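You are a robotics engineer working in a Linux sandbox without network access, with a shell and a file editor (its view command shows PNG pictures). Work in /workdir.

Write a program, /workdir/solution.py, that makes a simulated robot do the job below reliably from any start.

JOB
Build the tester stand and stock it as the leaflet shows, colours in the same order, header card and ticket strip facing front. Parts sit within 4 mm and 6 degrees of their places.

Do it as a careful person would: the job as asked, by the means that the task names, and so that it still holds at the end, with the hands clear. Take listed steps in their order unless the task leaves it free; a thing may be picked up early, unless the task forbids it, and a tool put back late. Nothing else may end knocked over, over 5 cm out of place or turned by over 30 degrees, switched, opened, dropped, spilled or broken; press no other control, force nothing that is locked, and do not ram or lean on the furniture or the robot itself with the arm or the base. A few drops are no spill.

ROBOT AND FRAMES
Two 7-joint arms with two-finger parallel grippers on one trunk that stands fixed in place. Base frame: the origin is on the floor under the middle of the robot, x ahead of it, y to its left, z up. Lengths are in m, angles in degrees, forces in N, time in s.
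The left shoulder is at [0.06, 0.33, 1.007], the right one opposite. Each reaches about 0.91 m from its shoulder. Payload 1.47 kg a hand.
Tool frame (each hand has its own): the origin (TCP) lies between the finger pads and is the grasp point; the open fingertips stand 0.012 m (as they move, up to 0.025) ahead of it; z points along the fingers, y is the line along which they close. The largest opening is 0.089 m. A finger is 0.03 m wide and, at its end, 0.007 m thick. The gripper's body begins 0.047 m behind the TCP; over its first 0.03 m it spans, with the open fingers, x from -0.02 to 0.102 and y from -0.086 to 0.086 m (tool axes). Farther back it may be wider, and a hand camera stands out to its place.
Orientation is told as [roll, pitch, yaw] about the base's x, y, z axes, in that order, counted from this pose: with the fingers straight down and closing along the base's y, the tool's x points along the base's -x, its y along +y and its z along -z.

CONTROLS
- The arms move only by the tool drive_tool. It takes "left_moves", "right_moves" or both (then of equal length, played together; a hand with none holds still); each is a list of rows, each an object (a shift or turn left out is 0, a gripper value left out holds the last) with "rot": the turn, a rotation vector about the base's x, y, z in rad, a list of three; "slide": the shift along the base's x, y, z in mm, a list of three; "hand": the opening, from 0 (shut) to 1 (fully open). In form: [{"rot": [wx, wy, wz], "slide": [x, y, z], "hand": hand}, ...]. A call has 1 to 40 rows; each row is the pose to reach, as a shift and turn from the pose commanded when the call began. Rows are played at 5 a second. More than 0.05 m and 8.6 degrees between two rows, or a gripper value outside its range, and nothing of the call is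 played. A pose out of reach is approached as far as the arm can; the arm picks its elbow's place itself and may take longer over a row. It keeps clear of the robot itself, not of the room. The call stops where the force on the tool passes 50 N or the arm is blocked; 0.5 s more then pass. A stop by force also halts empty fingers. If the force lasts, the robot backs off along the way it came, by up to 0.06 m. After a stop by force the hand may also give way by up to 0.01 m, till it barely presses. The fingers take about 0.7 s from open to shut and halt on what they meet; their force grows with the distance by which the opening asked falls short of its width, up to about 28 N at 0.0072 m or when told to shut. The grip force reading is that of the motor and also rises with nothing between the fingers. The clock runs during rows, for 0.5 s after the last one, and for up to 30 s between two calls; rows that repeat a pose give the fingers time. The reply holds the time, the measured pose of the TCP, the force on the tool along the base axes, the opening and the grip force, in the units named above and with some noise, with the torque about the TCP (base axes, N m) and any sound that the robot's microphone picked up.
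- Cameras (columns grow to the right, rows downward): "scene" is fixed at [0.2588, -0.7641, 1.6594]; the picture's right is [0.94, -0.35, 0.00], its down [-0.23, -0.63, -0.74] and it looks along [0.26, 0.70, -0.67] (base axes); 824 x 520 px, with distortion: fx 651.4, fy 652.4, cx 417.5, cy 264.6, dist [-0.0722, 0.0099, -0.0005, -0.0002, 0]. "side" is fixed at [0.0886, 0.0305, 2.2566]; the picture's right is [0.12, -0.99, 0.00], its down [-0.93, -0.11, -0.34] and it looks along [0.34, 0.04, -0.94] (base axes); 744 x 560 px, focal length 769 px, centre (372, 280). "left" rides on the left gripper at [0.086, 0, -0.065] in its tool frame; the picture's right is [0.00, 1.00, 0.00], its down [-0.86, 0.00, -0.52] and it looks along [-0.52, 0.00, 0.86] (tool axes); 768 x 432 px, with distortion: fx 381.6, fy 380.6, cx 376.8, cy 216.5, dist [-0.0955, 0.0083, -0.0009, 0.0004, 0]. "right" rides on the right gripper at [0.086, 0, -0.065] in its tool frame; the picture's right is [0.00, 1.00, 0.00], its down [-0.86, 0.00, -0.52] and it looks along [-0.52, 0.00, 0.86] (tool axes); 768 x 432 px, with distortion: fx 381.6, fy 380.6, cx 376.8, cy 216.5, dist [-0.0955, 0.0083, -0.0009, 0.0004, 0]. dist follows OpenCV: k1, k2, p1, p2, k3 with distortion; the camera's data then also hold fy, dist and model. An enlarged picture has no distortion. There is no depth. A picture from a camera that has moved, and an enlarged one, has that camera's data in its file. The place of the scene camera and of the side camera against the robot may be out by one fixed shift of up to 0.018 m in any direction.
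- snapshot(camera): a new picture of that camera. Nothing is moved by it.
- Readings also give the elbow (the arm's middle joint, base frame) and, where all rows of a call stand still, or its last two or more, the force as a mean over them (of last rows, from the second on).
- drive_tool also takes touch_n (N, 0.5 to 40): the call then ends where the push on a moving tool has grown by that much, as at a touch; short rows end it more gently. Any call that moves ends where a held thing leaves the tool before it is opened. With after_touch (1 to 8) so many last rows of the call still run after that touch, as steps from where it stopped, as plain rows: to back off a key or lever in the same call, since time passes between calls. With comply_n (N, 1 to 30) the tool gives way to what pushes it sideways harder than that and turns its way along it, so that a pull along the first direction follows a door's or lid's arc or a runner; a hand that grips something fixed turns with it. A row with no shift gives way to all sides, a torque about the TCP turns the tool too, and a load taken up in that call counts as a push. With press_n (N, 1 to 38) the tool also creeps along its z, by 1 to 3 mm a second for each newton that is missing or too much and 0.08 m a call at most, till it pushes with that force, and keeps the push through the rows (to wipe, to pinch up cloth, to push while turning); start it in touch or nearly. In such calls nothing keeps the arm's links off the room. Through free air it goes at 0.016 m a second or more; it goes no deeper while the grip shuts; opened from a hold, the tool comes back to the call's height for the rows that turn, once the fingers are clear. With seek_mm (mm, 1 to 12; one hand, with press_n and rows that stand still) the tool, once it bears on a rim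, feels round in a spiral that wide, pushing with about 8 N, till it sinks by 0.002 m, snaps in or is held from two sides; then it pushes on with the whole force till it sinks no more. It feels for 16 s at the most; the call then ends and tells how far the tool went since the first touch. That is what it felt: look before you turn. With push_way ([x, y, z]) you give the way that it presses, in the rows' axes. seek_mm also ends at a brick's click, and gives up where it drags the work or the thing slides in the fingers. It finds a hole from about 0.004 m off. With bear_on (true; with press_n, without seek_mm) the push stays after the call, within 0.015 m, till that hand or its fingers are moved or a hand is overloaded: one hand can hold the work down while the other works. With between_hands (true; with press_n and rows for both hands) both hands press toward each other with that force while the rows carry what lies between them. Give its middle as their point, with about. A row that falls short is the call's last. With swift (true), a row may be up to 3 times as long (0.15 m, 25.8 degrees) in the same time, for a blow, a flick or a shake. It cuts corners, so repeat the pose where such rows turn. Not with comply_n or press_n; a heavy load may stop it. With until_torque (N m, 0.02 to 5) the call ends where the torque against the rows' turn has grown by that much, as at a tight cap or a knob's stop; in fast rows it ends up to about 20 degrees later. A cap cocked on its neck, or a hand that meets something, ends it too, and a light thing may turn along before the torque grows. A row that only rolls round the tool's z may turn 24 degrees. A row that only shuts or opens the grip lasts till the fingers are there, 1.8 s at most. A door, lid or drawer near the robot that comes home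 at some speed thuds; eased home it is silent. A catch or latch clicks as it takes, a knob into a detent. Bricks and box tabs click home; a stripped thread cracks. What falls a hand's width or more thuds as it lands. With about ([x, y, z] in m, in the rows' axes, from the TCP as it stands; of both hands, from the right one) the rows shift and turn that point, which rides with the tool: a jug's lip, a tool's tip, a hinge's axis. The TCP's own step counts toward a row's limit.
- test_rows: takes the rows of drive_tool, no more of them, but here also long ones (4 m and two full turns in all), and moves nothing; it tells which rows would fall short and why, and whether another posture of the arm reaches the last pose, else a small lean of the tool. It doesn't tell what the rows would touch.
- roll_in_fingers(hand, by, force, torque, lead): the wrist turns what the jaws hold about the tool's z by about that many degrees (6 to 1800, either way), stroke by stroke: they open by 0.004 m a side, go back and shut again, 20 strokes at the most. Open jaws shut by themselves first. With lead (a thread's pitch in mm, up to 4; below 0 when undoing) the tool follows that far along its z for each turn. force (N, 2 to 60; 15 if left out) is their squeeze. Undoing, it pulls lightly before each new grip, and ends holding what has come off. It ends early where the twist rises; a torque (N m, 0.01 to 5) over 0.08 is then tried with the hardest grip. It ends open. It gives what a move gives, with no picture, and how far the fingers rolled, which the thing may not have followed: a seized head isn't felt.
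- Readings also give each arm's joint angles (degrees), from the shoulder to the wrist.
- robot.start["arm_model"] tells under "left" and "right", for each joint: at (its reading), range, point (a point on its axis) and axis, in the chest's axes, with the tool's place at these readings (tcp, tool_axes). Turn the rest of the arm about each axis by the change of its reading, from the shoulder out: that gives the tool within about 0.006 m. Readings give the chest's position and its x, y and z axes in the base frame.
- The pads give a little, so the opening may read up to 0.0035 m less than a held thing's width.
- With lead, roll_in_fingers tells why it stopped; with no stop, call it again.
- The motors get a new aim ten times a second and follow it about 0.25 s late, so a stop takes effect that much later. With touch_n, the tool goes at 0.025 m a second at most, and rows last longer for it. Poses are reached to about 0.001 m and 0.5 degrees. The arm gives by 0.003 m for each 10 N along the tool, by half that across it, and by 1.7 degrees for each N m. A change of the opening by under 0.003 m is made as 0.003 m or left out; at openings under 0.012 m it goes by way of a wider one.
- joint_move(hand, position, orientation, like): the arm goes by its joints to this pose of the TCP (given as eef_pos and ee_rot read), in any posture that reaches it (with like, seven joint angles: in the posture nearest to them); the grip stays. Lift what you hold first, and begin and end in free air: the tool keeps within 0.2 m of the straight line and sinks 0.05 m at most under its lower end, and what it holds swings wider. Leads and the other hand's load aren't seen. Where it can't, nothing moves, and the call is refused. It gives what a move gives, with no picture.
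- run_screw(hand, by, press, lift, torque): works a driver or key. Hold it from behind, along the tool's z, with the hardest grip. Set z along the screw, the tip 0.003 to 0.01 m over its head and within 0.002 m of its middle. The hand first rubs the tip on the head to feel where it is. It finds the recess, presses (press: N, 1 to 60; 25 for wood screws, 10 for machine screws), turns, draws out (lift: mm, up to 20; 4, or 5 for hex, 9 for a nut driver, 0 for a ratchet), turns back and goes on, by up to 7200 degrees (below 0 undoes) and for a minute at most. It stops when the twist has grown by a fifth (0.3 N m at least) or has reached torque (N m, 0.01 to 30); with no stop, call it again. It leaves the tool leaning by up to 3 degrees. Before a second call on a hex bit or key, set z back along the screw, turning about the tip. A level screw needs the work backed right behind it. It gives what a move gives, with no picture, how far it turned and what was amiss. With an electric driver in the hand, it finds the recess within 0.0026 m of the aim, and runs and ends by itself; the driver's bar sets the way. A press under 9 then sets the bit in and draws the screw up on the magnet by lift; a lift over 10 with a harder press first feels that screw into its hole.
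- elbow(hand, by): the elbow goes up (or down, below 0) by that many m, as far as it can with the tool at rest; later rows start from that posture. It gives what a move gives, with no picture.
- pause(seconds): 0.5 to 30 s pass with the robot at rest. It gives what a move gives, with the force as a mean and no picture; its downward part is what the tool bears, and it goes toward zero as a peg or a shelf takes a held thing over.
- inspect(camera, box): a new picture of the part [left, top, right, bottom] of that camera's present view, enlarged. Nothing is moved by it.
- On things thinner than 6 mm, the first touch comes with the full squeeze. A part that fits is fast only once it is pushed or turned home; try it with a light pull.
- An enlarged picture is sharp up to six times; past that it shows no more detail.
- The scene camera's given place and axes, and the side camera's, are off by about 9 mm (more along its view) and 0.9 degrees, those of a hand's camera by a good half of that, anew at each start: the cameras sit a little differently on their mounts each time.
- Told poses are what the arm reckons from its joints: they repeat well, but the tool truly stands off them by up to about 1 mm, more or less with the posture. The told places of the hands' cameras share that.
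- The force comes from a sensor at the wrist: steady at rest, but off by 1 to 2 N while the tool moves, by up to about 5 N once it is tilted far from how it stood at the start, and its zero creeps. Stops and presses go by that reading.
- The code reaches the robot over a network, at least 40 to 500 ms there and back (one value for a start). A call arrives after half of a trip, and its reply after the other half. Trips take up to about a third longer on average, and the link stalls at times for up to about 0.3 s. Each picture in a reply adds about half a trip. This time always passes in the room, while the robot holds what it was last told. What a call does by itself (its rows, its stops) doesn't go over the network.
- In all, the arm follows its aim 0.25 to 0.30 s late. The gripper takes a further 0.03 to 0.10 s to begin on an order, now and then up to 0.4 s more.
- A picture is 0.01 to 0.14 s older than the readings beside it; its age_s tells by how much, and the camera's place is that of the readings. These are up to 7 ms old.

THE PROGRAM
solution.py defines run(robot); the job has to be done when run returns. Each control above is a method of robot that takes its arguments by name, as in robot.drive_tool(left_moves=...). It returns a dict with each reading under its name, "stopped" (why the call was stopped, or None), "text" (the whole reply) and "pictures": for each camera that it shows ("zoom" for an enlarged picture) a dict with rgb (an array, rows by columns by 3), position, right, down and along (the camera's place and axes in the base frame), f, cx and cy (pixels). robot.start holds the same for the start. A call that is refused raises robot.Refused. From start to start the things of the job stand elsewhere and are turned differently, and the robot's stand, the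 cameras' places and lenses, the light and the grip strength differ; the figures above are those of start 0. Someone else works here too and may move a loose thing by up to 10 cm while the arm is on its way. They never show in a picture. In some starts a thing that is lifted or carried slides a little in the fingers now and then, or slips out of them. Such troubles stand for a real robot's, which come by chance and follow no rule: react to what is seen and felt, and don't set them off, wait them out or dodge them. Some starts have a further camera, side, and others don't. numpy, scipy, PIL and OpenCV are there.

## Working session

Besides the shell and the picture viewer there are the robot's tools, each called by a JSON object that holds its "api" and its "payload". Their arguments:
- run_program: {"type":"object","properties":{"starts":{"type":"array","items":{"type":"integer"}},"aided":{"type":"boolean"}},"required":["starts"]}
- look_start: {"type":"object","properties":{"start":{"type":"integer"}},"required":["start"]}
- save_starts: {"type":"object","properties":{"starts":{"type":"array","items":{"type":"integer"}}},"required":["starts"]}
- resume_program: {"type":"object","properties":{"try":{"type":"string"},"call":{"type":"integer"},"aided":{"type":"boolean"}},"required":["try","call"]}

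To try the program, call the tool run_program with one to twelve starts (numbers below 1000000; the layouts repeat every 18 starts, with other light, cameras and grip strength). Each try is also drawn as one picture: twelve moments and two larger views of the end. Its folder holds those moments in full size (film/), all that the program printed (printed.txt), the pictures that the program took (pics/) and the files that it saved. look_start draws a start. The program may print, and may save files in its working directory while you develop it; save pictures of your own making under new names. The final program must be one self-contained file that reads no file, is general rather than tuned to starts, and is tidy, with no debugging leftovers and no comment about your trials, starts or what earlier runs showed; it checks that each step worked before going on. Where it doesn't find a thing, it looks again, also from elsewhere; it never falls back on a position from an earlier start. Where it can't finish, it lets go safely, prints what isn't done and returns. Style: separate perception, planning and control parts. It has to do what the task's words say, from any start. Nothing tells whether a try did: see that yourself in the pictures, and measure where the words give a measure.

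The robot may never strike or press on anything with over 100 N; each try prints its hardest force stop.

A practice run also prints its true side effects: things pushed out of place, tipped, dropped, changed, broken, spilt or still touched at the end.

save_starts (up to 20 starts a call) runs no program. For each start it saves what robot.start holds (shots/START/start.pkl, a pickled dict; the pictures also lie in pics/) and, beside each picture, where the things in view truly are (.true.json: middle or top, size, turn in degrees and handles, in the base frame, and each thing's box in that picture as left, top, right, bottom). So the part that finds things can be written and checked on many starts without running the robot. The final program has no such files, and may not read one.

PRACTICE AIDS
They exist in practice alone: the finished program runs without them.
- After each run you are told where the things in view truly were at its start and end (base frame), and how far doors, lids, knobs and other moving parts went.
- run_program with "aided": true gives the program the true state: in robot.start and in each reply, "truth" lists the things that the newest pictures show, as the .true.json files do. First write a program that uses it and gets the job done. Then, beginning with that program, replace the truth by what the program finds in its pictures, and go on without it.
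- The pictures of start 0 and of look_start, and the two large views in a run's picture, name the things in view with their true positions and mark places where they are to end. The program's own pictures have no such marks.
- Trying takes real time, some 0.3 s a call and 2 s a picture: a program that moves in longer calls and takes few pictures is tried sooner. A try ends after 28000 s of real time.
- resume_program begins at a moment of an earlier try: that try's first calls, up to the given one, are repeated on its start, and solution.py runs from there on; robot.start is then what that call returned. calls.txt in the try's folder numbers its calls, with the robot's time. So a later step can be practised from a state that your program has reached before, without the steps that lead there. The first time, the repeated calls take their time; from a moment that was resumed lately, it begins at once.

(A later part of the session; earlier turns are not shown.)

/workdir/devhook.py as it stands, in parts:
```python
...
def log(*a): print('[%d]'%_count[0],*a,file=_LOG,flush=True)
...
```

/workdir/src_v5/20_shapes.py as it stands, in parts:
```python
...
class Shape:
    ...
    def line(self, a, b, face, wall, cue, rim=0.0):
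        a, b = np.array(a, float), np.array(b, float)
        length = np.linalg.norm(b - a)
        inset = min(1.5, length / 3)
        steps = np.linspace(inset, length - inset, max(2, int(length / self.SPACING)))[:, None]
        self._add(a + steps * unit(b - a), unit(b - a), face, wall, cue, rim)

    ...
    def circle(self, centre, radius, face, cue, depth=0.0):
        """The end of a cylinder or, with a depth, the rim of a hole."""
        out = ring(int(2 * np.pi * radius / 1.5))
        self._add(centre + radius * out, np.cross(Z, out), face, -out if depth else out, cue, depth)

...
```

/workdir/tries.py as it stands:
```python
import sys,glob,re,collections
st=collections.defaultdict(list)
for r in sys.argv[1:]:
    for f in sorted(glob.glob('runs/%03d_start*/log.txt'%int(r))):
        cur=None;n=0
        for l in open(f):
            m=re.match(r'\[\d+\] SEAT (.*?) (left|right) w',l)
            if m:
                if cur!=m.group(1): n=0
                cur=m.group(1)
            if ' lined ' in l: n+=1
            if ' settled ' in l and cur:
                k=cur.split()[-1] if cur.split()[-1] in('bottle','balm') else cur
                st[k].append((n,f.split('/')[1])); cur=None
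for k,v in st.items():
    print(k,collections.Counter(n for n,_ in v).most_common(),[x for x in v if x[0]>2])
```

View /workdir/runs/031_start125/film.png

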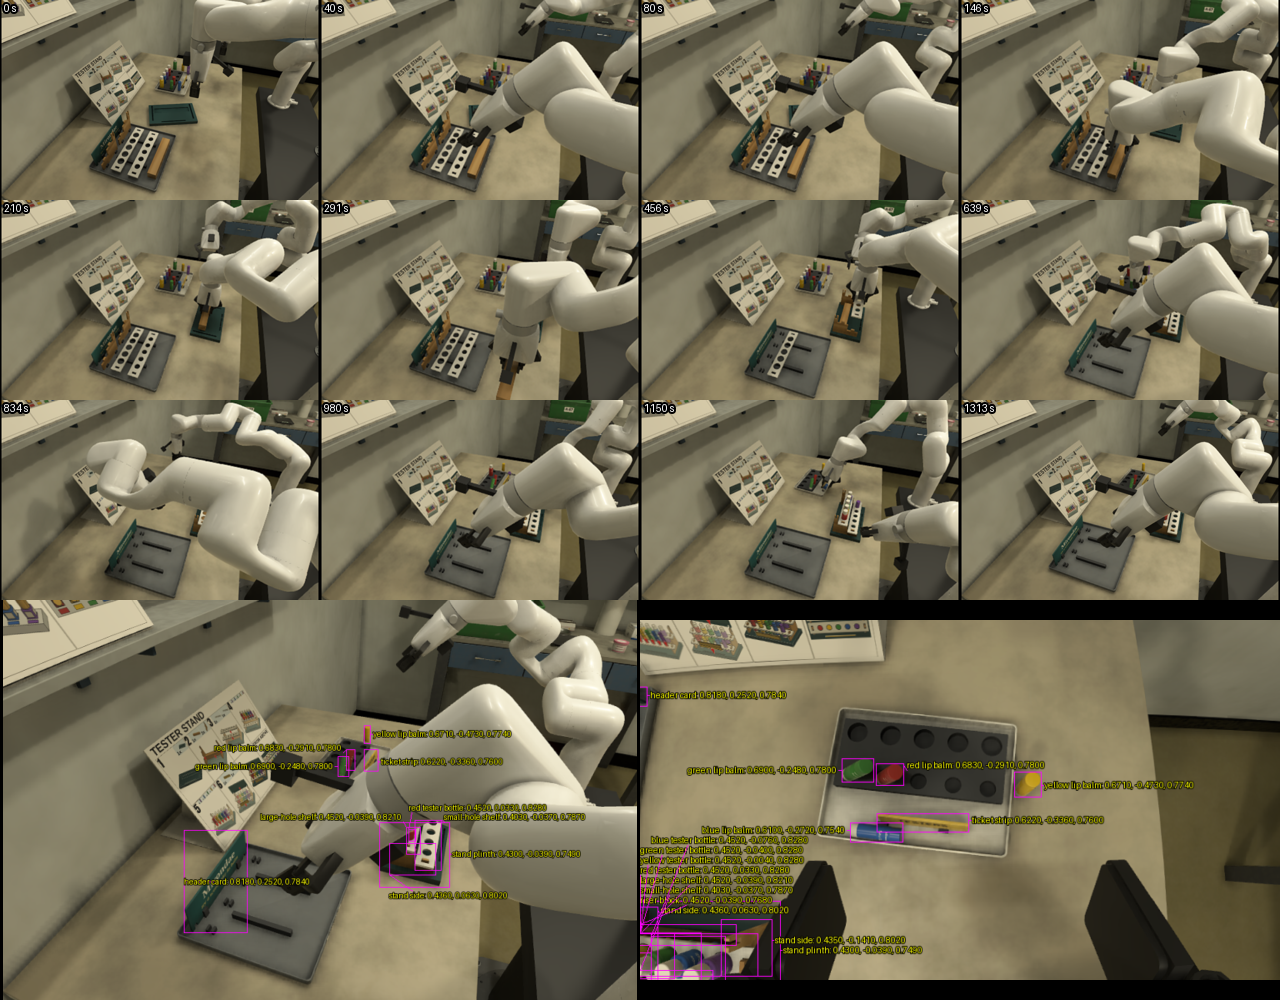

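```bash
cd /workdir; sed -n '/PICK riser/,/PICK right side/p' runs/031_start125/log.txt | cut -c1-190 | head -70; echo; sed -n '/PICK riser/,/PICK right side/p' runs/031_start123/log.txt | cut -c1-190 | head -40
```

```text
[45] PICK riser [590.3 252.5 744.3] t 140.7
[49]   confirm riser True m1.12 [1.1 0.8 -0.4|-0.4 0.4 -0.1] T[0.9 -0.6 0.4] t0
[51]   touch left short by [  1.61  -0.86 -19.37] [-0.7, 0.1, 1.1]
[51] !! TROUBLE the hand met something at the riser
[51] RECOVER riser 1
[55]   revise [591. 251. 771.]
[61]   seek riser ['1.25', '1.26'] [608. 227. 761.] tilt 0 yaw -91 T[0.1 0.5 0.9] t0
[61] PICK riser [608.1 227.5 744.4] t 184.3
[64]   confirm riser True m1.07 [0.9 0.2 -0.3|-0.1 0.1 -0.0] T[0.3 -0.5 0.6] t0
[68]   confirm riser True m0.97 [-0.1 0.3 -0.2|-0.1 0.1 -0.0] T[0.6 -0.4 0.4] t0
[70] SEAT riser left w34.1 hand [0.1 0.0 48.2|-0.0 179.9 -0.0]
[73]   gauge* riser off [-3.0 0.2 28.9|0.0 -0.4 -0.1] share 0.93/0.86 dh [-3.5 0.5 -2.6|-0.2 -0.3 0.1] ds 0.5 T[0.6 1.4 -0.0] t0 w34.1
[77]   gauge riser off [-0.3 0.2 8.7|0.0 -0.0 -0.1] share 0.79/0.85 dh [-0.1 -0.4 0.2|0.2 0.0 -0.1] ds 0.6 T[-0.1 1.5 -0.3] t0 w34.1
[78]   lined [-0.2 0.2 7.4|0.0 -0.0 -0.1]
[79]   touch left short by [0.57 0.   4.48] [0.1, -0.2, -0.3]
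[82]   gauge riser off [0.3 -0.1 9.7|-0.3 -0.2 -0.2] share 0.79/0.84 dh [0.1 -0.1 -0.3|-0.1 -0.2 0.1] ds 0.2 T[-0.1 2.0 -0.3] t0 w34.1
[84]   lined [-0.2 0.1 7.1|0.2 0.0 -0.1]
[85]   touch left short by [-0.08 -0.37  3.19] [-0.2, -0.3, -1.7]
[88]   gauge* riser off [-0.2 1.0 9.7|0.4 -1.7 -0.1] share 0.64/0.90 dh [-5.7 0.5 -0.6|0.1 -1.2 -0.0] ds 4.9 T[0.7 7.8 -0.3] t2 w34.1
[93]   lined [0.6 -0.4 7.4|0.2 -0.1 0.0]
[94]   touch left short by [ 0.26 -0.8   4.06] [0.3, -0.4, -1.7]
[97]   gauge riser off [4.1 -0.4 10.4|0.1 -1.2 -0.1] share 0.90/0.83 dh [4.6 -0.5 0.7|-0.3 -0.5 -0.1] ds 2.4 T[0.3 3.9 0.4] t1 w34.1
[103]   lined [0.4 0.5 7.4|0.1 -0.2 0.2]
[104]   touch left short by [ 0.01 -0.81  5.19] [0.0, -0.7, -0.8]
[107]   gauge* riser off [-1.6 1.0 8.7|0.4 -0.2 0.2] share 0.65/0.90 dh [-4.5 0.6 -0.7|0.3 -0.0 0.1] ds 2.7 T[0.9 8.0 -0.3] t0 w34.1
[113]   lined [-0.9 -0.3 7.2|-0.0 -0.1 0.0]
[114]   touch left short by [ 0.65 -0.62  2.89] [-0.1, -0.4, -1.3]
[117]   gauge riser off [2.6 -0.5 11.3|-0.1 -1.1 -0.3] share 0.88/0.83 dh [5.1 -0.6 0.7|-0.2 -0.4 -0.1] ds 2.8 T[0.5 3.2 0.4] t1 w34.1
[122]   lined [1.2 0.1 7.6|0.0 -0.0 0.1]
[123]   touch left short by [ 0.03 -0.44  3.56] [0.0, -0.4, -1.5]
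[123] !! TROUBLE the riser did not go in
[123] RECOVER riser 2
[127]   revise [430. -36. 771.]
[133]   stand True [1.9 0.3 -0.0|0.0 0.0 -0.0] T[0.1 0.8 0.6] t0
[133] SETDOWN riser
[135]   touch left short by [ 0.37 -0.33  6.56] [-0.1, -0.1, -1.6]
[138] PICK riser [465.3 399.4 741.1] t 304.6
[142]   confirm riser True m1.03 [2.1 1.0 -0.4|-0.1 -0.4 0.1] T[0.3 1.5 1.2] t0
[146]   confirm riser True m0.84 [1.1 0.0 -0.6|-0.1 -0.1 0.1] T[0.4 0.3 0.7] t0
[148] SEAT riser left w34.1 hand [-1.3 0.0 40.7|-0.0 -179.8 0.0]
[151]   gauge* riser off [-0.9 1.1 31.3|0.1 0.1 -0.1] share 0.81/0.87 dh [-0.8 0.7 0.5|-0.0 0.3 0.1] ds 0.4 T[0.2 1.1 0.4] t1 w34.1
[155]   gauge riser off [-0.1 -0.2 9.0|0.1 0.5 -0.1] share 0.76/0.94 dh [0.6 -0.7 0.1|0.0 0.3 -0.1] ds 0.4 T[-0.4 -0.1 1.1] t1 w34.1
[156]   lined [-0.9 0.3 7.7|-0.2 -0.2 -0.1]
[161]   settled riser True m1.28 off [-0.7 0.8 -0.0|0.3 -0.1 -0.0] home True T[0.6 -0.1 1.1] t0
[168] PICK right side [709.8 185.9 744.8] t 355.9

[46] PICK riser [539.  353.2 744. ] t 137.7
[50]   confirm riser True m1.07 [1.3 -0.1 -0.3|0.1 1.0 -0.1] T[-0.7 -0.0 0.3] t0
[54]   confirm riser True m0.94 [-0.1 -0.0 -0.1|-0.0 0.1 0.1] T[-0.7 0.0 0.2] t0
[56] SEAT riser left w33.8 hand [-0.2 0.0 40.5|-0.0 -179.9 -0.0]
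[59]   gauge* riser off [-1.7 -1.8 31.6|-0.0 -0.5 -0.2] share 0.76/0.96 dh [-2.0 -0.8 1.0|0.2 -0.3 0.0] ds 0.2 T[-0.8 1.4 0.6] t1 w33.8
[63]   gauge riser off [0.3 -0.2 9.1|-0.3 -0.0 -0.2] share 0.81/0.98 dh [0.7 0.5 0.1|-0.1 0.1 -0.0] ds 0.6 T[-0.4 1.1 1.1] t1 w33.8
[66]   lined [-0.3 0.3 7.6|0.1 0.2 0.1]
[67]   touch left short by [ 0.64 -0.23  5.8 ] [0.0, 0.4, 0.1]
[70]   gauge riser off [-0.5 0.2 8.3|0.0 -0.0 0.1] share 0.82/0.97 dh [-0.2 -0.0 -0.3|-0.0 -0.2 0.0] ds 0.2 T[-0.3 1.0 0.3] t1 w33.8
[74]   lined [-0.3 -0.2 7.5|0.1 -0.0 -0.2]
[75]   touch left short by [-0.68 -0.05  4.85] [-0.1, -0.1, -1.2]
[78]   gauge* riser off [-0.3 -0.2 9.8|0.2 0.1 -0.2] share 0.75/0.98 dh [-0.2 -0.4 -0.0|0.1 0.1 -0.0] ds 0.7 T[-0.4 1.1 0.8] t1 w33.8
[82]   lined [0.6 -0.3 7.0|0.2 0.1 0.0]
[83]   touch left short by [ 0.41 -0.79  6.04] [0.4, -0.6, -0.3]
[86]   gauge riser off [0.9 -0.3 8.9|0.1 -0.3 0.1] share 0.82/0.98 dh [0.1 0.5 -0.1|-0.0 -0.2 0.0] ds 0.8 T[0.2 0.7 0.9] t1 w33.8
[90]   lined [-0.5 0.9 7.1|-0.1 0.1 0.1]
[91]   touch left short by [0.81 0.1  5.63] [0.3, -0.2, -0.1]
[94]   gauge* riser off [-0.4 1.1 9.6|-0.1 -0.0 -0.0] share 0.82/0.98 dh [0.1 -0.6 0.1|0.0 -0.1 0.0] ds 0.7 T[-1.0 1.0 0.6] t1 w33.8
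[98]   lined [-0.5 -1.0 7.4|-0.1 -0.0 -0.0]
[103]   settled riser True m1.27 off [-0.1 0.1 0.0|0.8 -0.1 -0.1] home True T[-0.6 0.5 1.0] t0
[110] PICK right side [712.5 419.6 744.6] t 214.4
```

```bash
cd /workdir; sed -n '/PICK blue bottle/,/PICK blue balm/p' runs/031_start125/log.txt | grep -v 'lined\|  gauge \|  stand True\|  revise\|RECOVER' | cut -c1-190 | head -90
```

```text
[284] PICK blue bottle [ 746.4 -275.9  746.8] t 547.0
[286]   confirm blue bottle True m0.77 [-0.2 0.3 0.0|0.1 0.3 -0.0] T[0.6 0.8 0.8] t0
[290]   confirm blue bottle True m0.80 [-0.7 -0.0 0.0|-0.1 0.3 0.0] T[0.8 1.2 0.8] t0
[292] SEAT blue bottle right w19.1 hand [0.0 0.0 94.1|-0.0 -179.7 -0.0]
[293]    >> stopped in row 6 (right hand): the held thing left the tool; the commanded pose is now the measured one
[293] !! TROUBLE the blue bottle slipped out of the fingers
[302]   confirm blue balm False m0.15 [0.0 -0.0 0.0|0.0 0.0 -0.0] T[28.6 30.2 24.7] t90
[302]   confirm ticket strip False m0.84 [0.0 -0.0 0.0|-0.0 -0.0 -0.0] T[-1.1 11.4 0.6] t10
[302]   seek ticket strip ['0.99', '0.99', '1.12', '1.12', '1.12'] [ 629. -336.  760.] tilt 8 yaw -90 T[1.0 0.5 -0.0] t10
[302]   seek blue bottle ['0.42', '1.06'] [ 624. -209.  764.] tilt 80 yaw 175 T[0.8 0.8 0.4] t80
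[302]   seek blue balm ['0.56', '1.06', '1.07', '1.06', '1.06'] [ 609. -267.  754.] tilt 92 yaw 88 T[0.3 0.4 0.3] t90
[302] PICK blue bottle [ 666.  -213.   757.1] t 586.2
[304]   confirm blue bottle True m1.12 [0.2 0.1 -0.1|0.1 -0.2 -0.0] T[0.9 0.9 0.3] t80
[308]   confirm blue bottle False m0.18 [0.0 -0.0 0.0|0.0 0.0 0.0] T[0.9 0.9 0.3] t80
[308] !! TROUBLE the blue bottle is not where it was
[318]   seek blue bottle ['0.41', '1.05'] [ 624. -209.  764.] tilt 80 yaw 174 T[0.7 0.9 0.1] t80
[318] PICK blue bottle [ 665.8 -213.1  756.3] t 630.7
[320]   confirm blue bottle True m0.99 [-0.1 0.1 -0.1|-0.3 0.2 0.1] T[0.8 0.6 0.1] t80
[324]   confirm blue bottle True m0.88 [1.0 0.8 2.7|0.7 -0.2 -0.1] T[-2.0 0.4 -0.1] t80
[325] !! TROUBLE the blue bottle was missed
[336]   confirm red bottle False m0.42 [-0.0 -0.0 0.0|0.0 0.0 -0.0] T[6.7 8.1 0.4] t0
[336]   seek blue bottle ['0.49', '1.08'] [ 624. -212.  764.] tilt 80 yaw 176 T[0.6 0.3 0.7] t80
[336]   seek red bottle ['1.20', '1.21'] [ 741. -379.  790.] tilt 0 yaw -3 T[0.6 1.4 0.6] t0
[336] PICK blue bottle [ 665.8 -214.7  756.2] t 674.2
[338]   confirm blue bottle True m1.09 [0.2 1.2 0.1|1.1 -0.1 -0.2] T[0.4 -0.0 0.6] t80
[342]   confirm blue bottle True m0.92 [0.2 0.4 0.4|0.0 -0.0 -0.0] T[-0.1 -0.4 0.5] t80
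[343]   clasp w28.4 [0.9, 1.2, 0.9] T[-0.0 0.4 0.5] t80
[344] HAND_OVER right blue bottle w28.4
[345] !! TROUBLE the blue bottle slipped out of the fingers
[346]    >> heard: thud
[355]   seek blue bottle ['0.44', '1.29'] [ 513. -278.  753.] tilt 88 yaw -124 T[0.9 0.5 0.3] t90
[362]   confirm purple balm False m0.04 [0.0 -0.0 0.0|-0.0 -0.0 0.0] 
[362]   confirm green balm False m0.34 [-0.0 0.0 -0.0|-0.0 -0.0 -0.0] T[0.2 13.0 0.6] t36
[362]   confirm yellow balm False m0.24 [0.0 0.0 0.0|-0.0 0.0 -0.0] T[2.1 9.3 0.5] t0
[362]   confirm red balm False m0.56 [-0.0 0.0 0.0|-0.0 -0.0 -0.0] T[1.6 8.9 -0.1] t25
[362]   seek purple balm ['0.39', '0.60', '1.24'] [ 614. -416.  773.] tilt 51 yaw 94 
[362]   seek green balm ['0.53', '0.96', '1.05', '1.10', '1.13'] [ 706. -250.  755.] tilt 66 yaw 144 T[22.5 -4.0 -25.0] t36
[362]   seek yellow balm ['1.20', '1.19'] [ 673. -473.  775.] tilt 0 yaw -12 T[1.9 0.4 0.6] t0
[362]   seek red balm ['0.62', '0.81', '1.22'] [ 680. -289.  782.] tilt 23 yaw -96 T[0.4 0.8 0.7] t25
[362] PICK blue bottle [ 536.2 -242.2  752.3] t 744.2
[364]   confirm blue bottle True m1.12 [-0.3 0.0 0.6|0.1 0.5 -0.0] T[0.4 0.2 0.3] t90
[368]   confirm blue bottle True m1.09 [-0.2 0.0 0.9|0.0 0.2 -0.0] T[-0.1 -0.5 0.3] t90
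[369]   clasp w26.0 [0.4, 0.0, 0.2] T[-0.0 -0.6 0.4] t90
[370] HAND_OVER right blue bottle w26.0
[374]   in air dh [-0.3 -0.3 1.0|-0.1 0.3 0.0] T[0.5 1.3 1.2] t46 lean 46 [-147.0, 23.1, 129.0, 149.1, 29.6, 61.6, 58.2] [-26.1, 44.4, 86.2, 120.9, -38.6, 21.3, -14.6]
[380]   handed w19.6 [0.2, -0.1, 0.0]
[380] SEAT blue bottle left w19.6 hand [-0.2 -0.0 94.0|0.0 179.8 -0.0]
[385]   gauge* blue bottle off [-0.6 1.1 111.0|0.2 -0.1 0.3] share 0.78/0.92 dh [0.2 0.7 0.4|0.1 -0.3 0.0] ds 0.2 T[0.3 0.3 1.5] t1 w19.6
[398]   settled blue bottle True m0.96 off [0.9 1.0 -0.0|-0.0 0.3 0.0] home True T[0.5 0.5 0.6] t0
[398] PICK green bottle [ 736.9 -484.9  740.6] t 818.1
[401]   confirm green bottle True m1.01 [0.8 -0.9 -0.0|-0.8 -0.2 -0.1] T[0.7 0.3 0.5] t0
[405]   confirm green bottle True m0.81 [0.1 -0.2 -0.0|-0.2 -0.0 -0.0] T[0.6 0.3 0.5] t0
[407] SEAT green bottle right w19.6 hand [-0.7 0.0 94.1|0.0 179.8 -0.0]
[410]   gauge* green bottle off [-0.4 0.2 111.6|-0.0 0.2 -0.1] share 0.63/0.96 dh [0.5 0.2 0.2|-0.0 -0.1 0.0] ds 0.4 T[-0.1 -0.2 1.2] t1 w19.6
[422]   settled green bottle True m0.93 off [1.1 0.1 -0.0|-0.2 0.4 0.0] home True T[-0.0 0.2 0.6] t0
[422] PICK yellow bottle [ 745.2 -235.1  747. ] t 860.8
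[424]   confirm yellow bottle True m0.44 [0.2 1.9 -0.0|-0.0 0.0 -0.0] T[3.7 32.9 19.0] t90
[428]   confirm yellow bottle False m0.38 [0.0 0.0 0.0|0.0 -0.0 -0.0] T[3.7 32.9 19.0] t90
[428] !! TROUBLE the yellow bottle is not where it was
[437]   confirm red bottle False m0.66 [-0.0 0.0 0.0|-0.0 -0.0 0.0] T[7.6 0.4 0.6] t0
[437]   confirm green balm False m0.37 [0.0 0.0 0.0|0.0 0.0 -0.0] T[22.5 -4.0 -25.0] t36
[437]   seek yellow bottle ['0.40', '1.22'] [ 744. -268.  772.] tilt 90 yaw 85 T[0.8 0.6 0.8] t90
[437]   seek red bottle ['1.15', '1.15'] [ 734. -379.  790.] tilt 0 yaw 113 T[0.6 0.2 0.6] t0
[437]   seek green balm ['0.75', '0.74'] [ 684. -246.  780.] tilt 34 yaw -92 T[0.9 -0.4 0.4] t36
[437] PICK yellow bottle [ 747.6 -225.6  771.9] t 894.9
[439]   confirm yellow bottle True m1.06 [0.1 -0.3 0.4|0.1 -0.2 -0.0] T[0.3 0.1 0.8] t90
[443]   confirm yellow bottle True m0.98 [-0.4 0.3 0.3|0.3 0.6 0.0] T[0.5 -0.2 0.7] t90
[444]   clasp w25.3 [0.8, 0.0, -0.4] T[0.4 -0.2 0.7] t90
[445] HAND_OVER right yellow bottle w25.3
[450]   in air dh [2.1 -0.4 -1.4|-0.3 -0.4 0.0] T[0.3 1.3 0.5] t45 lean 45 [-141.3, 25.9, 123.7, 149.2, 26.3, 60.2, 61.1] [-8.6, 11.0, 65.0, 120.7, 44.1, 22.6, -73.3]
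[456]   handed w19.6 [0.0, -0.1, -0.4]
[456] SEAT yellow bottle left w19.6 hand [-0.3 0.0 93.9|0.0 179.9 0.0]
[457]    >> heard: thud | stopped in row 10 (left hand): the held thing left the tool; the commanded pose is now the measured one
[457] !! TROUBLE the yellow bottle slipped out of the fingers
[466]   seek yellow bottle ['0.47', '1.21'] [ 359. -194.  754.] tilt 91 yaw -59 T[0.8 0.0 0.9] t90
[466] PICK yellow bottle [ 381.1 -230.8  754.2] t 964.5
[469]   confirm yellow bottle True m1.10 [0.1 -0.1 0.2|0.0 -0.1 0.0] T[0.8 0.2 0.8] t90
[473]   confirm yellow bottle True m1.06 [-0.2 0.0 0.3|0.1 0.2 0.0] T[0.7 0.5 0.8] t90
[474]   clasp w26.0 [0.7, -0.1, 0.0] T[1.0 0.7 0.8] t90
[475] HAND_OVER right yellow bottle w26.0
[479]   in air dh [1.4 -0.3 1.5|-0.2 -0.9 -0.0] T[0.2 1.5 0.8] t45 lean 44 [-127.7, 42.2, 110.5, 150.5, 6.8, 55.2, 77.6] [35.6, 5.8, 18.3, 118.8, 55.6, 28.4, -80.6]
[485]   handed w19.6 [0.4, 0.0, -0.4]
[485] SEAT yellow bottle left w19.6 hand [0.0 0.0 94.2|0.0 179.8 -0.0]
[490]   gauge* yellow bottle off [-0.8 1.2 111.6|0.2 -0.4 -0.1] share 0.67/0.90 dh [-0.1 0.6 0.4|0.1 -0.3 -0.0] ds 0.7 T[1.0 0.7 2.2] t0 w19.6
[502]   settled yellow bottle True m0.59 off [0.9 0.1 0.0|0.2 0.4 -0.0] home True T[0.0 0.2 0.6] t0
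[502] PICK red bottle [ 733.2 -378.7  746.6] t 1038.2
[505]   confirm red bottle True m0.81 [-0.3 0.3 0.1|0.0 0.3 -0.0] T[0.8 0.1 0.7] t0
[509]   confirm red bottle True m0.75 [-0.3 0.2 0.1|0.1 0.4 -0.0] T[0.9 0.0 0.7] t0
[511] SEAT red bottle right w20.0 hand [-0.0 0.0 93.9|-0.0 -179.6 0.0]
[514]   gauge* red bottle off [1.9 0.7 110.8|0.1 -0.6 -0.0] share 0.68/0.85 dh [1.9 0.5 -0.1|0.1 -0.6 -0.0] ds 0.5 T[0.5 -0.3 0.4] t0 w20.0
```

```bash
cd /workdir; for d in runs/02[1-9]_start* runs/03*_start*; do s=$(grep -c 'slipped out' $d/log.txt); st=$(grep -h 'Stopping' $d/printed.txt); if [ "$s" != 0 -o -n "$st" ]; then echo "$d slips:$(grep 'slipped out' $d/log.txt | sed 's/.*TROUBLE the //; s/ slipped.*//' | tr '\n' ',') $( [ -n "$st" ] && grep Trouble $d/printed.txt | tail -1)"; fi; done; ls -d runs/02[1-9]_start* runs/03*_start* | wc -l; for r in 21 23 26 27 28 29 30 31; do python3 tries.py $r | grep '^riser'; done
```

```text
runs/021_start7 slips:yellow bottle, 
runs/023_start46 slips:ticket strip, 
runs/023_start49 slips:high shelf, 
runs/024_start1 slips:ticket strip,ticket strip,ticket strip, 
runs/024_start10 slips:ticket strip,ticket strip, 
runs/026_start59 slips: Trouble: the plinth was not felt.
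runs/026_start70 slips:ticket strip, 
runs/028_start100 slips:purple bottle, 
runs/028_start103 slips: Trouble: no hand can get at the ticket strip.
runs/028_start92 slips: Trouble: no hand can get at the ticket strip.
runs/028_start93 slips:ticket strip,ticket strip, Trouble: no hand can get at the ticket strip.
runs/029_start93 slips:purple bottle,ticket strip, 
runs/029_start97 slips:right side, 
runs/030_start115 slips:high shelf, 
runs/031_start125 slips:blue bottle,blue bottle,yellow bottle, Trouble: no hand can get at the blue balm.
94
riser [(1, 5), (2, 1), (4, 1), (3, 1)] [(4, '021_start2'), (3, '021_start9')]
riser [(1, 6), (2, 3), (6, 1)] [(6, '023_start49')]
riser [(1, 6), (2, 2), (3, 1)] [(3, '026_start56')]
riser [(1, 6), (2, 2)] []
riser [(1, 9), (2, 1), (4, 1)] [(4, '028_start103')]
riser [(1, 7), (2, 1)] []
riser [(1, 5), (2, 3)] []
riser [(1, 5), (5, 1), (2, 1), (7, 1)] [(5, '031_start123'), (7, '031_start125')]
```

```bash
cd /workdir; cat src/45_routes.py; sed -n 62,172p src/25_parts.py
```

```text
def within_reach(shoulder, pose, limit=FULL_STRETCH - 6):
    """The pose, drawn level toward the shoulder as far as the arm needs."""
    inward = unit((shoulder - pose[:3, 3]) * (1, 1, 0))
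    for _ in range(80):
        if stretch(shoulder, pose) <= limit:
            break
        pose = shift(*3 * inward) @ pose
    return pose


def strain(shoulder, *poses):
    """0 where the arm is at ease in all these poses, more near its limits, infinite beyond them."""
    stretched = max(stretch(shoulder, pose) for pose in poses)
    wound = max(abs(winding(shoulder, pose)) for pose in poses)
    folded = min(np.linalg.norm((pose[:3, 3] - 247 * pose[:3, 2] - shoulder)[:2]) for pose in poses)
    if stretched > FULL_STRETCH or wound > FULL_WINDING or folded < 140:
        return np.inf
    return max(0.0, stretched - EASY_STRETCH) / 10 + max(0.0, wound - 145) / 10


def clearance(load, pose, obstacles, table, enough=MARGIN):
    """The least gap of the load (bodies given in the tool's frame) when the tool is at this pose."""
    bodies = [body.at(pose @ body.pose) for body in load]
    return min(min(body.gap_to(obstacles, enough), body.corners()[:, 2].min() - table) for body in bodies)


def hand_at(opening):
    return Body("hand", gripper_shape(round(opening)), np.eye(4))


def route(arm, goal, load, obstacles, table):
    """Waypoints to the goal: a straight line if that is free, else up, across and down. Far moves
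    pass above the height of the stock, in case some of it has been moved."""
    def gap(start, end, wound, floor=table):
        poses, wound = path(arm.shoulder, start, end, wound, 20.0)
        return min(clearance(load, pose, obstacles, floor) for pose in poses), wound

    floor = table + (CRUISE - MARGIN) * (np.linalg.norm((goal - arm.aim)[:2, 3]) > 50)
    ends = [clearance(load, pose, obstacles, table) for pose in (arm.aim, goal)]
    if gap(arm.aim, goal, arm.winding(), floor)[0] >= MARGIN:
        return [goal]
    for height in np.arange(min(arm.aim[2, 3], goal[2, 3]) + 15, 1150, 15):
        up, down = (within_reach(arm.shoulder, shift(z=max(0, height - pose[2, 3])) @ pose) for pose in (arm.aim, goal))
        crossing, wound = gap(up, down, path(arm.shoulder, arm.aim, up, arm.winding(), 20.0)[1], floor)
        if (crossing >= MARGIN and gap(arm.aim, up, arm.winding())[0] >= min(ends[0] - 4, 4)
                and gap(down, goal, wound)[0] >= min(ends[1] - 1, 4)):
            return [up, down, goal]
    return None


def vantages(scene, arm, target, lean, away):
    """The poses from which the arm's camera can look at the target, in their order round it."""
    poses = [vantage(arm.shoulder, target, yaw, lean, away) for yaw in range(0, 360, 15)]
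    poses = [pose for pose in poses if strain(arm.shoulder, pose) < 1
             and clearance([hand_at(FULL_OPENING)], pose, scene.obstacles(), scene.table, 40) >= 40]
    return sorted(poses, key=lambda pose: winding(arm.shoulder, pose))


@dataclass
class Grasp:
    """Which arm takes a part how; pose is the part's, among those that look alike, and
    approach is the tool's pose in the part's frame while the fingers are still open."""

    arm: object
    pose: np.ndarray
    grip: Grip
    approach: np.ndarray
    opening: float = 0.0


def approaches(pose, grip):
    """The hold itself and, for a plate that leans, the hold set upright: shutting the fingers then rights the plate."""
    lean = np.degrees(np.arcsin(np.clip((pose @ grip.hold)[2, 1], -1, 1)))
    if grip.width > 8 or abs(lean) < 3:
        return [grip.hold]
    return [grip.hold, grip.hold @ shift(z=PAD_MIDDLE) @ turn(X, np.clip(lean, -10, 10)) @ shift(z=-PAD_MIDDLE)]


def roomiest(scene, part, options):
    """Of these (cost, grasp), the one that is best when the room for the open fingers counts too."""
    best, best_cost, obstacles = None, np.inf, scene.obstacles(part)
    for cost, grasp in sorted(options, key=lambda option: option[0]):
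        deepest = grasp.pose @ grasp.approach
        tool = raised(deepest, grasp.grip.slack)
        for spare in (14, 8):
            if cost >= best_cost:
                return best
            opening = min(grasp.grip.width + spare, FULL_OPENING)
            hand = [hand_at(opening)]
            below = clearance([hand_at(grasp.grip.width + spare / 2)], tool, [], scene.table, 1)
            gap = min(clearance(hand, raised(tool, up), obstacles, -np.inf, 8) for up in (0, 20, 45))
            total = cost + (8 - gap) / 2 + (14 - spare) / 4 - clearance(hand, deepest, obstacles, scene.table, 0)
            if min(gap, below) > 0.3 and total < best_cost:
                best, best_cost = replace(grasp, opening=opening), total
    return best


def placing_cost(scene, part, grip, arm):
    """A grip's cost, with that of reaching the stand with it and of the stand's being in the hand's way."""
    if lean_of(grip.hold) > MOST_LEAN:
        return grip.cost
    tool = scene.release_of(part) @ grip.hold
    room = clearance([hand_at(grip.width + 4)], tool, scene.stand(), scene.table, 1)
    return grip.cost + strain(arm.shoulder, tool) + max(0.0, 1 - room)


def nudge_after(misses):
    """How far to aim aside, along and across a part that has caught on its guides: on a widening spiral."""
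    step = misses % 12
    return 0.42 * np.sqrt(step) * np.array([np.cos(0.74 + 2.4 * step), np.sin(0.74 + 2.4 * step)])


def release_spare(scene, arm):
    """How much wider the fingers open to let go, given the room beside them."""
    return 8 if clearance([hand_at(arm.opening + 8)], arm.pose, scene.stand(), scene.table, 1) > 0 else 4


def on_top_edge(scene, part, arm, lean):
    """The pose in which the shut fingertips meet the top edge of a plate that leans back by so much in its slot.
    The hand keeps to the front, clear of the shelf."""
    tips = scene.place_of(part) @ shift(0, lean - 4, part.shape.sizes[2]) @ turn(X, 9)
    poses = [tips @ tool_pose((0, 0, fingertip_reach(0)), yaw) for yaw in (0, 180)]
    return min(poses, key=lambda pose: strain(arm.shoulder, pose))


def choose_grasp(scene, part, arms):
    """The grasp that suits both where the part is and where it goes; None if there is none."""
    options = []
    for grip, arm in itertools.product([*part.grips, *part.rescues], arms):
        poses = [part.pose @ turn(Z, angle) for angle in part.turns]
        poses = [pose for pose in poses if lean_of(pose @ grip.hold) < MOST_LEAN]
        cost = placing_cost(scene, part, grip, arm) if poses else np.inf
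        for pose in poses:
            for rank, approach in enumerate(approaches(pose, grip)):
                tool = pose @ approach
                effort = rank + strain(arm.shoulder, tool, raised(tool, STRAIGHT_IN)) + (lean_of(tool) / 20) ** 2 / 2
                effort += abs(winding(arm.shoulder, tool) - winding(arm.shoulder, scene.release_of(part) @ grip.hold)) / 300
                options.append((cost + effort + abs(pose[1, 3] - arm.shoulder[1]) / 200, Grasp(arm, pose, grip, approach)))
    return roomiest(scene, part, options)


def choose_meeting(scene, giver, taker):
    """How the taker can grip what the giver holds from a side at right angles to the giver's: the part's pose
    in the giver's hand (among those that look alike), its pose in the air and the grip. None if it can't."""
    part, options = giver.held, []
    beside = [(380, scene.plinth.pose[1, 3] + giver.sign * y, scene.table + z)
              for y, z in ((230, 170), (-230, 170), (0, 290))]
    for grip in part.grips:
        cost = placing_cost(scene, part, grip, taker)
        for angle in part.turns:
            in_hand = giver.in_hand @ turn(Z, angle)
            giving, taking = in_hand[2, :3], grip.hold[:3, 2]
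            if abs(giving @ taking) > 0.4:
                continue
            up, across = -unit(giving + taking), giver.sign * unit(taking - giving)
            held_out = frame(np.array([np.cross(across, up), across, up])) @ shift(*-part.shape.middle)
            for (rank, place), heading in itertools.product(enumerate(beside), (0, 25, -25)):
                pose = flat(*place, heading) @ held_out
                effort = (strain(giver.shoulder, pose @ inverse(in_hand))
                          + strain(taker.shoulder, pose @ grip.hold, pose @ grip.hold @ STAND_OFF))
                options.append((cost + effort + rank / 2 + abs(heading) / 25, in_hand, pose, grip))
    for cost, in_hand, pose, grip in sorted(options, key=lambda option: option[0]):
        if cost == np.inf:
            break
        giving = hand_at(min(giver.opening + 14, FULL_OPENING)).at(pose @ inverse(in_hand))
        taking = [hand_at(min(grip.width + 20, FULL_OPENING)).at(pose @ grip.hold @ back) for back in (np.eye(4), STAND_OFF)]
        if (min(hand.gap_to([giving], 6) for hand in taking) >= 6
                and clearance([giving, *taking, part.at(pose)], np.eye(4), scene.obstacles(part), scene.table, 30) >= 30):
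            return in_hand, pose, grip
    return None


def choose_post(scene, watcher, part, place, tool):
    """A pose from which the free hand's camera sees a part at this place, with the other hand at this pose.
    It should show the part's foot, from another side than the other camera, and a plate's face."""
    low = part.shape.wires[part.shape.wires[:, 2] < 15]
    points, target = carry(place, low[::max(1, len(low) // 60)]), place[:3, 3]
    blockers = scene.obstacles(part) + [hand_at(20).at(tool)]
    sight = unit(target - carry(tool, CAMERA_PLACE))

    def merit(post):
        eye = carry(post, CAMERA_PLACE)
        view = unit(target - eye)
        centred = view @ (post @ turn(Y, -SIGHT_ANGLE))[:3, 2] > np.cos(np.radians(15))
        apart = watcher.sign * (post[1, 3] - target[1]) > 170 and post[0, 3] > 220
        if not centred or not apart or clearance([hand_at(FULL_OPENING)], post, blockers, scene.table, 50) < 50:
            return -np.inf
        facing = min(abs(view @ tool[:3, 1]), 0.4) if part.shape.stands_on_edge else 0.0
        return (unhidden(eye, points, blockers).mean() * (1 + 3 * facing) + np.linalg.norm(np.cross(view, sight))
                - 0.1 * strain(watcher.shoulder, post) + 0.15 * (post is watcher.aim))

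    posts = [vantage(watcher.shoulder, target, -watcher.sign * yaw, lean, away)
             for yaw, lean, away in itertools.product(range(60, 141, 10), (45, 55, 65), (370, 430))]
    return max([watcher.aim] + posts, key=merit)


def choose_spot(scene, arm):
    """The tool's pose that puts its part on the nearest free spot of the table, on the side of it that is
    away from the hand; None if there is none."""
    part, along_fingers = arm.held, arm.in_hand[2, :3]
    foot = np.eye(3)[np.abs(along_fingers).argmax()]
    foot = part.pose[:3, :3] @ (np.sign(foot @ along_fingers) * foot)
    resting = frame(Rotation.align_vectors(-Z, foot)[0].as_matrix() @ part.pose[:3, :3])
    height = scene.table - part.at(resting).corners()[:, 2].min()
    load = [hand_at(min(arm.opening + 14, FULL_OPENING)), part.at(arm.in_hand)]
    places = sorted(itertools.product(range(290, 640, 35), range(-480, 481, 40)),
                    key=lambda place: np.linalg.norm(place - part.pose[:2, 3]))
    for (x, y), angle in itertools.product(places, (0, 45, -45, 90, -90)):
        tool = flat(x, y, height, angle) @ resting @ inverse(arm.in_hand)
        if strain(arm.shoulder, tool) < 1 and clearance(load, tool, scene.obstacles(part), -np.inf, 40) >= 40:
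            return tool
    return None


def choose_site(scene):
    """Where to build: in front of the gap between the trays, facing the robot, in reach of both arms."""
    middle = np.mean([scene.fixtures[name].pose[1, 3] for name in ("parts tray", "stock tray")])
    wish = np.array([430, np.clip(middle, -60, 90)])
    sites = [flat(x, y, scene.table, -90) for x in (430, 400) for y in range(-60, 91, 10)]

    def merit(site):
        room = scene.plinth.at(site).gap_to(scene.obstacles(scene.plinth), 50)
        return room - 0.1 * np.linalg.norm(site[:2, 3] - wish)

    return max(sites, key=merit)


def slide_poses(start, goal, sweep):
    """Upright poses a short row apart from start to goal, turning by sweep on the way."""
    count = int(max(1, np.ceil(distance(start, goal) / 12), np.ceil(abs(sweep) / 4)))
    return [flat(*(start[:3, 3] + share * (goal[:3, 3] - start[:3, 3])), yaw_of(start) + share * sweep)
            for share in np.arange(1, count + 1) / count]


def plinth_holds():
    """Pinches between the riser's recess and the plinth's back or front: (hold, width, cost)."""
    for (y, width, cost), x, yaw in itertools.product(((54.9, 30.4, 0), (-32.9, 74.2, 3)), (0, -35, 35, -68, 68), (0, 180)):
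        if cost == 0 or abs(x) < 40:
            yield tool_pose((x, y, 13 + fingertip_reach(width)), yaw), width, cost + abs(x) / 50


def choose_drag(scene, site, arms):
    """The arm, hold, width and plinth poses that slide the plinth to the site, turning it at a free spot."""
    start, obstacles = scene.plinth.pose, scene.obstacles(scene.plinth)
    now = scene.plinth.gap_to(obstacles, 10)
    spots_to_turn = [site] + [flat(x, start[1, 3] + aside, scene.table, 0)
                              for x in (430, 390, 350) for aside in (0, -40, 40, -80, 80)]
    shortest = wrap(yaw_of(site) - yaw_of(start))
    sweeps = shortest, shortest - np.copysign(360, shortest)
    best, best_cost = None, np.inf
    for (rank, spot), sweep in itertools.product(enumerate(spots_to_turn), sweeps):
        if rank / 5 + abs(sweep) / 90 >= best_cost:
            continue
        before, after = flat(*spot[:3, 3], yaw_of(start)), flat(*spot[:3, 3], yaw_of(site))
        poses = slide_poses(start, before, 0) + slide_poses(before, after, sweep) + slide_poses(after, site, 0)
        gaps = [scene.plinth.at(pose).gap_to(obstacles, 12) for pose in poses[::2]]
        if min(gaps) < min(now - 1, 3):
            continue
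        for arm, (hold, width, cost) in itertools.product(arms, plinth_holds()):
            tools = [pose @ hold for pose in [start] + poses[::3] + [site]]
            wound = np.degrees(np.unwrap(np.radians([winding(arm.shoulder, tool) for tool in tools])))
            cost += rank / 5 + abs(sweep) / 90 + (12 - min(gaps)) / 3 + strain(arm.shoulder, *tools)
            if cost < best_cost and np.abs(wound).max() < FULL_WINDING:
                if min(clearance([hand_at(width + 14)], tool, obstacles, scene.table, 6) for tool in tools) >= 6:
                    best, best_cost = (arm, hold, width, poses), cost
    return best




def round_shape(colour, cylinders):
    """Cylinders on one another, each given as (radius, low, high, colour)."""
    shape = Shape(colour)
    for cylinder in cylinders:
        shape.cylinder(*cylinder)
    for (radius, low, high, paint), face in ((cylinders[0], -Z), (cylinders[-1], Z)):
        shape.paint(paint, (high if face[2] > 0 else low) * Z + 0.6 * radius * ring(6), 0.52 * radius ** 2 * face)
    return shape


def bottle_shape(colour):
    shape = round_shape(colour, [(12.8, 0, 41, colour), (13.1, 41, 62, colour), (10, 67, 86, "white")])
    shape.circle(1.0 * Z, 12.9, -Z, colour)
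    shape.band(10.2, 68.3, Z)
    shape.circle(86 * Z, 9.5, Z, "white")
    return shape


def balm_shape(colour):
    shape = round_shape(colour, [(10, 0, 8.5, "white"), (9.6, 8.5, 33, colour), (9.9, 33, 68, colour)])
    shape.circle(0 * Z, 9.65, -Z, "white")
    shape.band(9.7, 8.6, -Z)
    shape.circle(67.7 * Z, 9.7, Z, colour)
    return shape


def tray_shape(half, front, back, inserts):
    """A tray with its rim and with inserts, each given as (low corner, high corner)."""
    shape = Shape()
    shape.box((-half, front, 0), (half, back, 4))
    for x in (-half, half - 3):
        shape.box((x, front, 0), (x + 3, back, TRAY_RIM))
    for y in (front, back - 3):
        shape.box((-half, y, 0), (half, y + 3, TRAY_RIM))
    for low, high in inserts:
        shape.box(low, high)
    return shape


def parts_tray_shape():
    """Its origin lies under the middle of the low shelf."""
    bearers = [((x - 5, -29, 0), (x + 5, 103, 20)) for x in (-53, 53)]
    blocks = [(x, 126) for x in (-102, -30, 30, 102)] + [(x, 163) for x in (-74, 74)]
    holders = [((x - 8, y - 9, 0), (x + 8, y + 9, 20)) for x, y in blocks]
    return tray_shape(137, PARTS_TRAY_FRONT - 1.5, 184, bearers + holders)


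def stock_tray_shape():
    """Its origin lies under the middle of the ticket strip."""
    holders = [((x - 8, -8, 0), (x + 8, 8, 16)) for x in (-42, 42)]
    return tray_shape(131, -32, 158, holders + [((-118, 40, 0), (118, 142, 20))])


def leaflet_shape():
    """Its origin lies at the middle of the row of dots."""
    shape = Shape()
    shape.box((-370, -5, -60), (60, 10, 255), turn(X, -29))
    shape.colours.update(CUES)
    return shape


@lru_cache(maxsize=None)
def gripper_shape(opening):
    shape = Shape()
    tip = fingertip_reach(opening)
    half = opening / 2
    for sign in (-1, 1):
        side = turn(Z, 90 - 90 * sign)
        shape.box((-15.5, half, tip - 41), (15.5, half + PAD_THICKNESS, tip), side)
        shape.box((-8, half + PAD_THICKNESS, tip - 41), (8, half + 14, tip - 9), side)
        shape.box((-14, min(half + 2, 30), -50), (14, half + 19, tip - 41), side)
        shape.box((-8, half + 10, -90), (8, np.interp(opening, (0, 22, 44, 89), (53, 64, 73, 87)), tip - 54), side)
    shape.box((-26, -54, -160), (26, 54, -47))
    shape.box((-48, -48, -290), (48, 48, -160))
    shape.box((-58, -30, -120), (-26, 30, -78))
    shape.box((26, -15, -115), (75, 15, -80))
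    shape.box((72, -22, -105), (112, 22, -56))
    return shape


def fingertip_reach(opening):
    return np.interp(opening, (0, 22, 44, 66, 89), (24.5, 25, 23.3, 19.3, 12))


@dataclass(frozen=True)
class Grip:
    """A way to hold a part: the tool's pose in the part's frame, the part's thickness between the fingers,
    how much worse than the best way this is, and how far short the fingertips may stop on what it lies on."""

    hold: np.ndarray
    width: float
    cost: float
    slack: float = 0.0


def grips(tips, yaws, width, pitches=(0, 10, -10, 20, -20)):
    """Grips from above, for all of these points that the fingertips reach to and yaws (both best first)."""
    return [Grip(tool_pose(tip, yaw, pitch) @ shift(z=-fingertip_reach(width)), width,
                 1.5 * (k > 0) + 0.5 * (k + rank) + abs(pitch) / 5)
            for (k, tip), (rank, yaw), pitch in itertools.product(enumerate(tips), enumerate(yaws), pitches)]


def lying_grips(points, depth, width, stances, yaws, slack):
    """Grips on a part that lies in one of these stances; the fingertips reach this far below one of the points."""
    from_above = grips([(0, 0, 0)], yaws, width, (0, 10, -10, 20, -20, 35, -35))
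    return [Grip(shift(*point) @ inverse(stance) @ shift(z=-depth) @ grip.hold, width, 10 + k + 2 * grip.cost, slack)
            for (k, point), stance, grip in itertools.product(enumerate(points), stances, from_above)]
```

```bash
cd /workdir; cat tries.py; cat > t49.py <<'E'
import re,glob,numpy as np
rows={}
for d in sorted(glob.glob('runs/02[1-9]_start*')+glob.glob('runs/03*_start*')):
    part=None; last=None; k=0
    L=open(d+'/log.txt').read().split('\n')
    for i,l in enumerate(L):
        m=re.search(r'SEAT (.*) (left|right) w',l)
        if m: part,side=m[1],m[2]; k=0
        m=re.search(r'gauge\*? .*T\[(\S+) (\S+) (\S+)\]',l)
        if m: T=[float(m[1]),float(m[2])]
        m=re.search(r'lined \[(\S+) (\S+) \S+\|\S+ \S+ (\S+)\]',l)
        if m:
            nxt=[x for x in L[i+1:i+4] if 'gauge' in x or 'settled' in x or 'TROUBLE' in x]
            ok=bool(nxt) and 'settled' in nxt[0]
            rows.setdefault(part if 'b' not in part.split()[-1] else part.split()[-1],[]).append((float(m[1]),float(m[2]),float(m[3]),ok,k,side=='left',*T)); k+=1
for p,r in rows.items():
    r=np.array(r); ok=r[:,3]>0; f=r[:,4]==0
    print(p,len(r),'first ok %.2f'%ok[f].mean(),'ok mean',r[ok&f,:3].mean(0).round(2),'fail mean',r[~ok&f,:3].mean(0).round(2) if (~ok&f).any() else '', 'T ok',r[ok&f,6:].mean(0).round(2),'T fail',r[~ok&f,6:].mean(0).round(2) if (~ok&f).any() else '')
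r=np.array(rows['riser'])
import cv2
im=np.full((500,1000,3),255,np.uint8)
for j in (0,1):
  cv2.line(im,(250+500*j,0),(250+500*j,500),(200,200,200)); cv2.line(im,(0,250),(1000,250),(200,200,200))
for x,y,a,ok,k,left,tx,ty in r:
    c=(0,160,0) if ok else (0,0,255)
    cv2.circle(im,(int(250+150*x+np.random.randn()*3),int(250-150*y+np.random.randn()*3)),4,c,-1 if left else 1)
    cv2.circle(im,(int(750+100*np.clip(x+ty,-2.4,2.4)),int(250-100*(y-tx))),4,c,-1 if left else 1)
cv2.imwrite('view/a.png',im)
E
python3 t49.py
```

```text
import sys,glob,re,collections
st=collections.defaultdict(list)
for r in sys.argv[1:]:
    for f in sorted(glob.glob('runs/%03d_start*/log.txt'%int(r))):
        cur=None;n=0
        for l in open(f):
            m=re.match(r'\[\d+\] SEAT (.*?) (left|right) w',l)
            if m:
                if cur!=m.group(1): n=0
                cur=m.group(1)
            if ' lined ' in l: n+=1
            if ' settled ' in l and cur:
                k=cur.split()[-1] if cur.split()[-1] in('bottle','balm') else cur
                st[k].append((n,f.split('/')[1])); cur=None
for k,v in st.items():
    print(k,collections.Counter(n for n,_ in v).most_common(),[x for x in v if x[0]>2])
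riser 147 first ok 0.68 ok mean [-0.03  0.04  0.01] fail mean [ 0.09  0.04 -0.01] T ok [-0.07  0.48] T fail [-0.09  0.9 ]
right side 88 first ok 0.99 ok mean [0.01 0.02 0.  ] fail mean [0.1 0.1 0. ] T ok [-0.35  0.08] T fail [-0.4  0.5]
left side 87 first ok 1.00 ok mean [ 0.05 -0.   -0.01] fail mean  T ok [-0.17 -0.03] T fail 
low shelf 94 first ok 0.98 ok mean [0.01 0.01 0.01] fail mean [-0.15  0.35  0.15] T ok [ 0.01 -0.09] T fail [ 0.2  -0.65]
high shelf 82 first ok 1.00 ok mean [0.01 0.06 0.  ] fail mean  T ok [-0.02 -0.07] T fail 
bottle 395 first ok 1.00 ok mean [-0.02  0.02  0.02] fail mean  T ok [-0.11 -0.06] T fail 
balm 388 first ok 1.00 ok mean [-0.01  0.04  0.01] fail mean  T ok [0.08 0.  ] T fail 
ticket strip 127 first ok 0.82 ok mean [-0.03  0.62 -0.01] fail mean [-0.14  0.54 -0.01] T ok [-0.04 -0.36] T fail [ 0.18 -1.23]
header card 79 first ok 0.94 ok mean [ 0.02  0.01 -0.02] fail mean [0.1  0.08 0.05] T ok [-0.08  0.05] T fail [-0.35  1.05]
```

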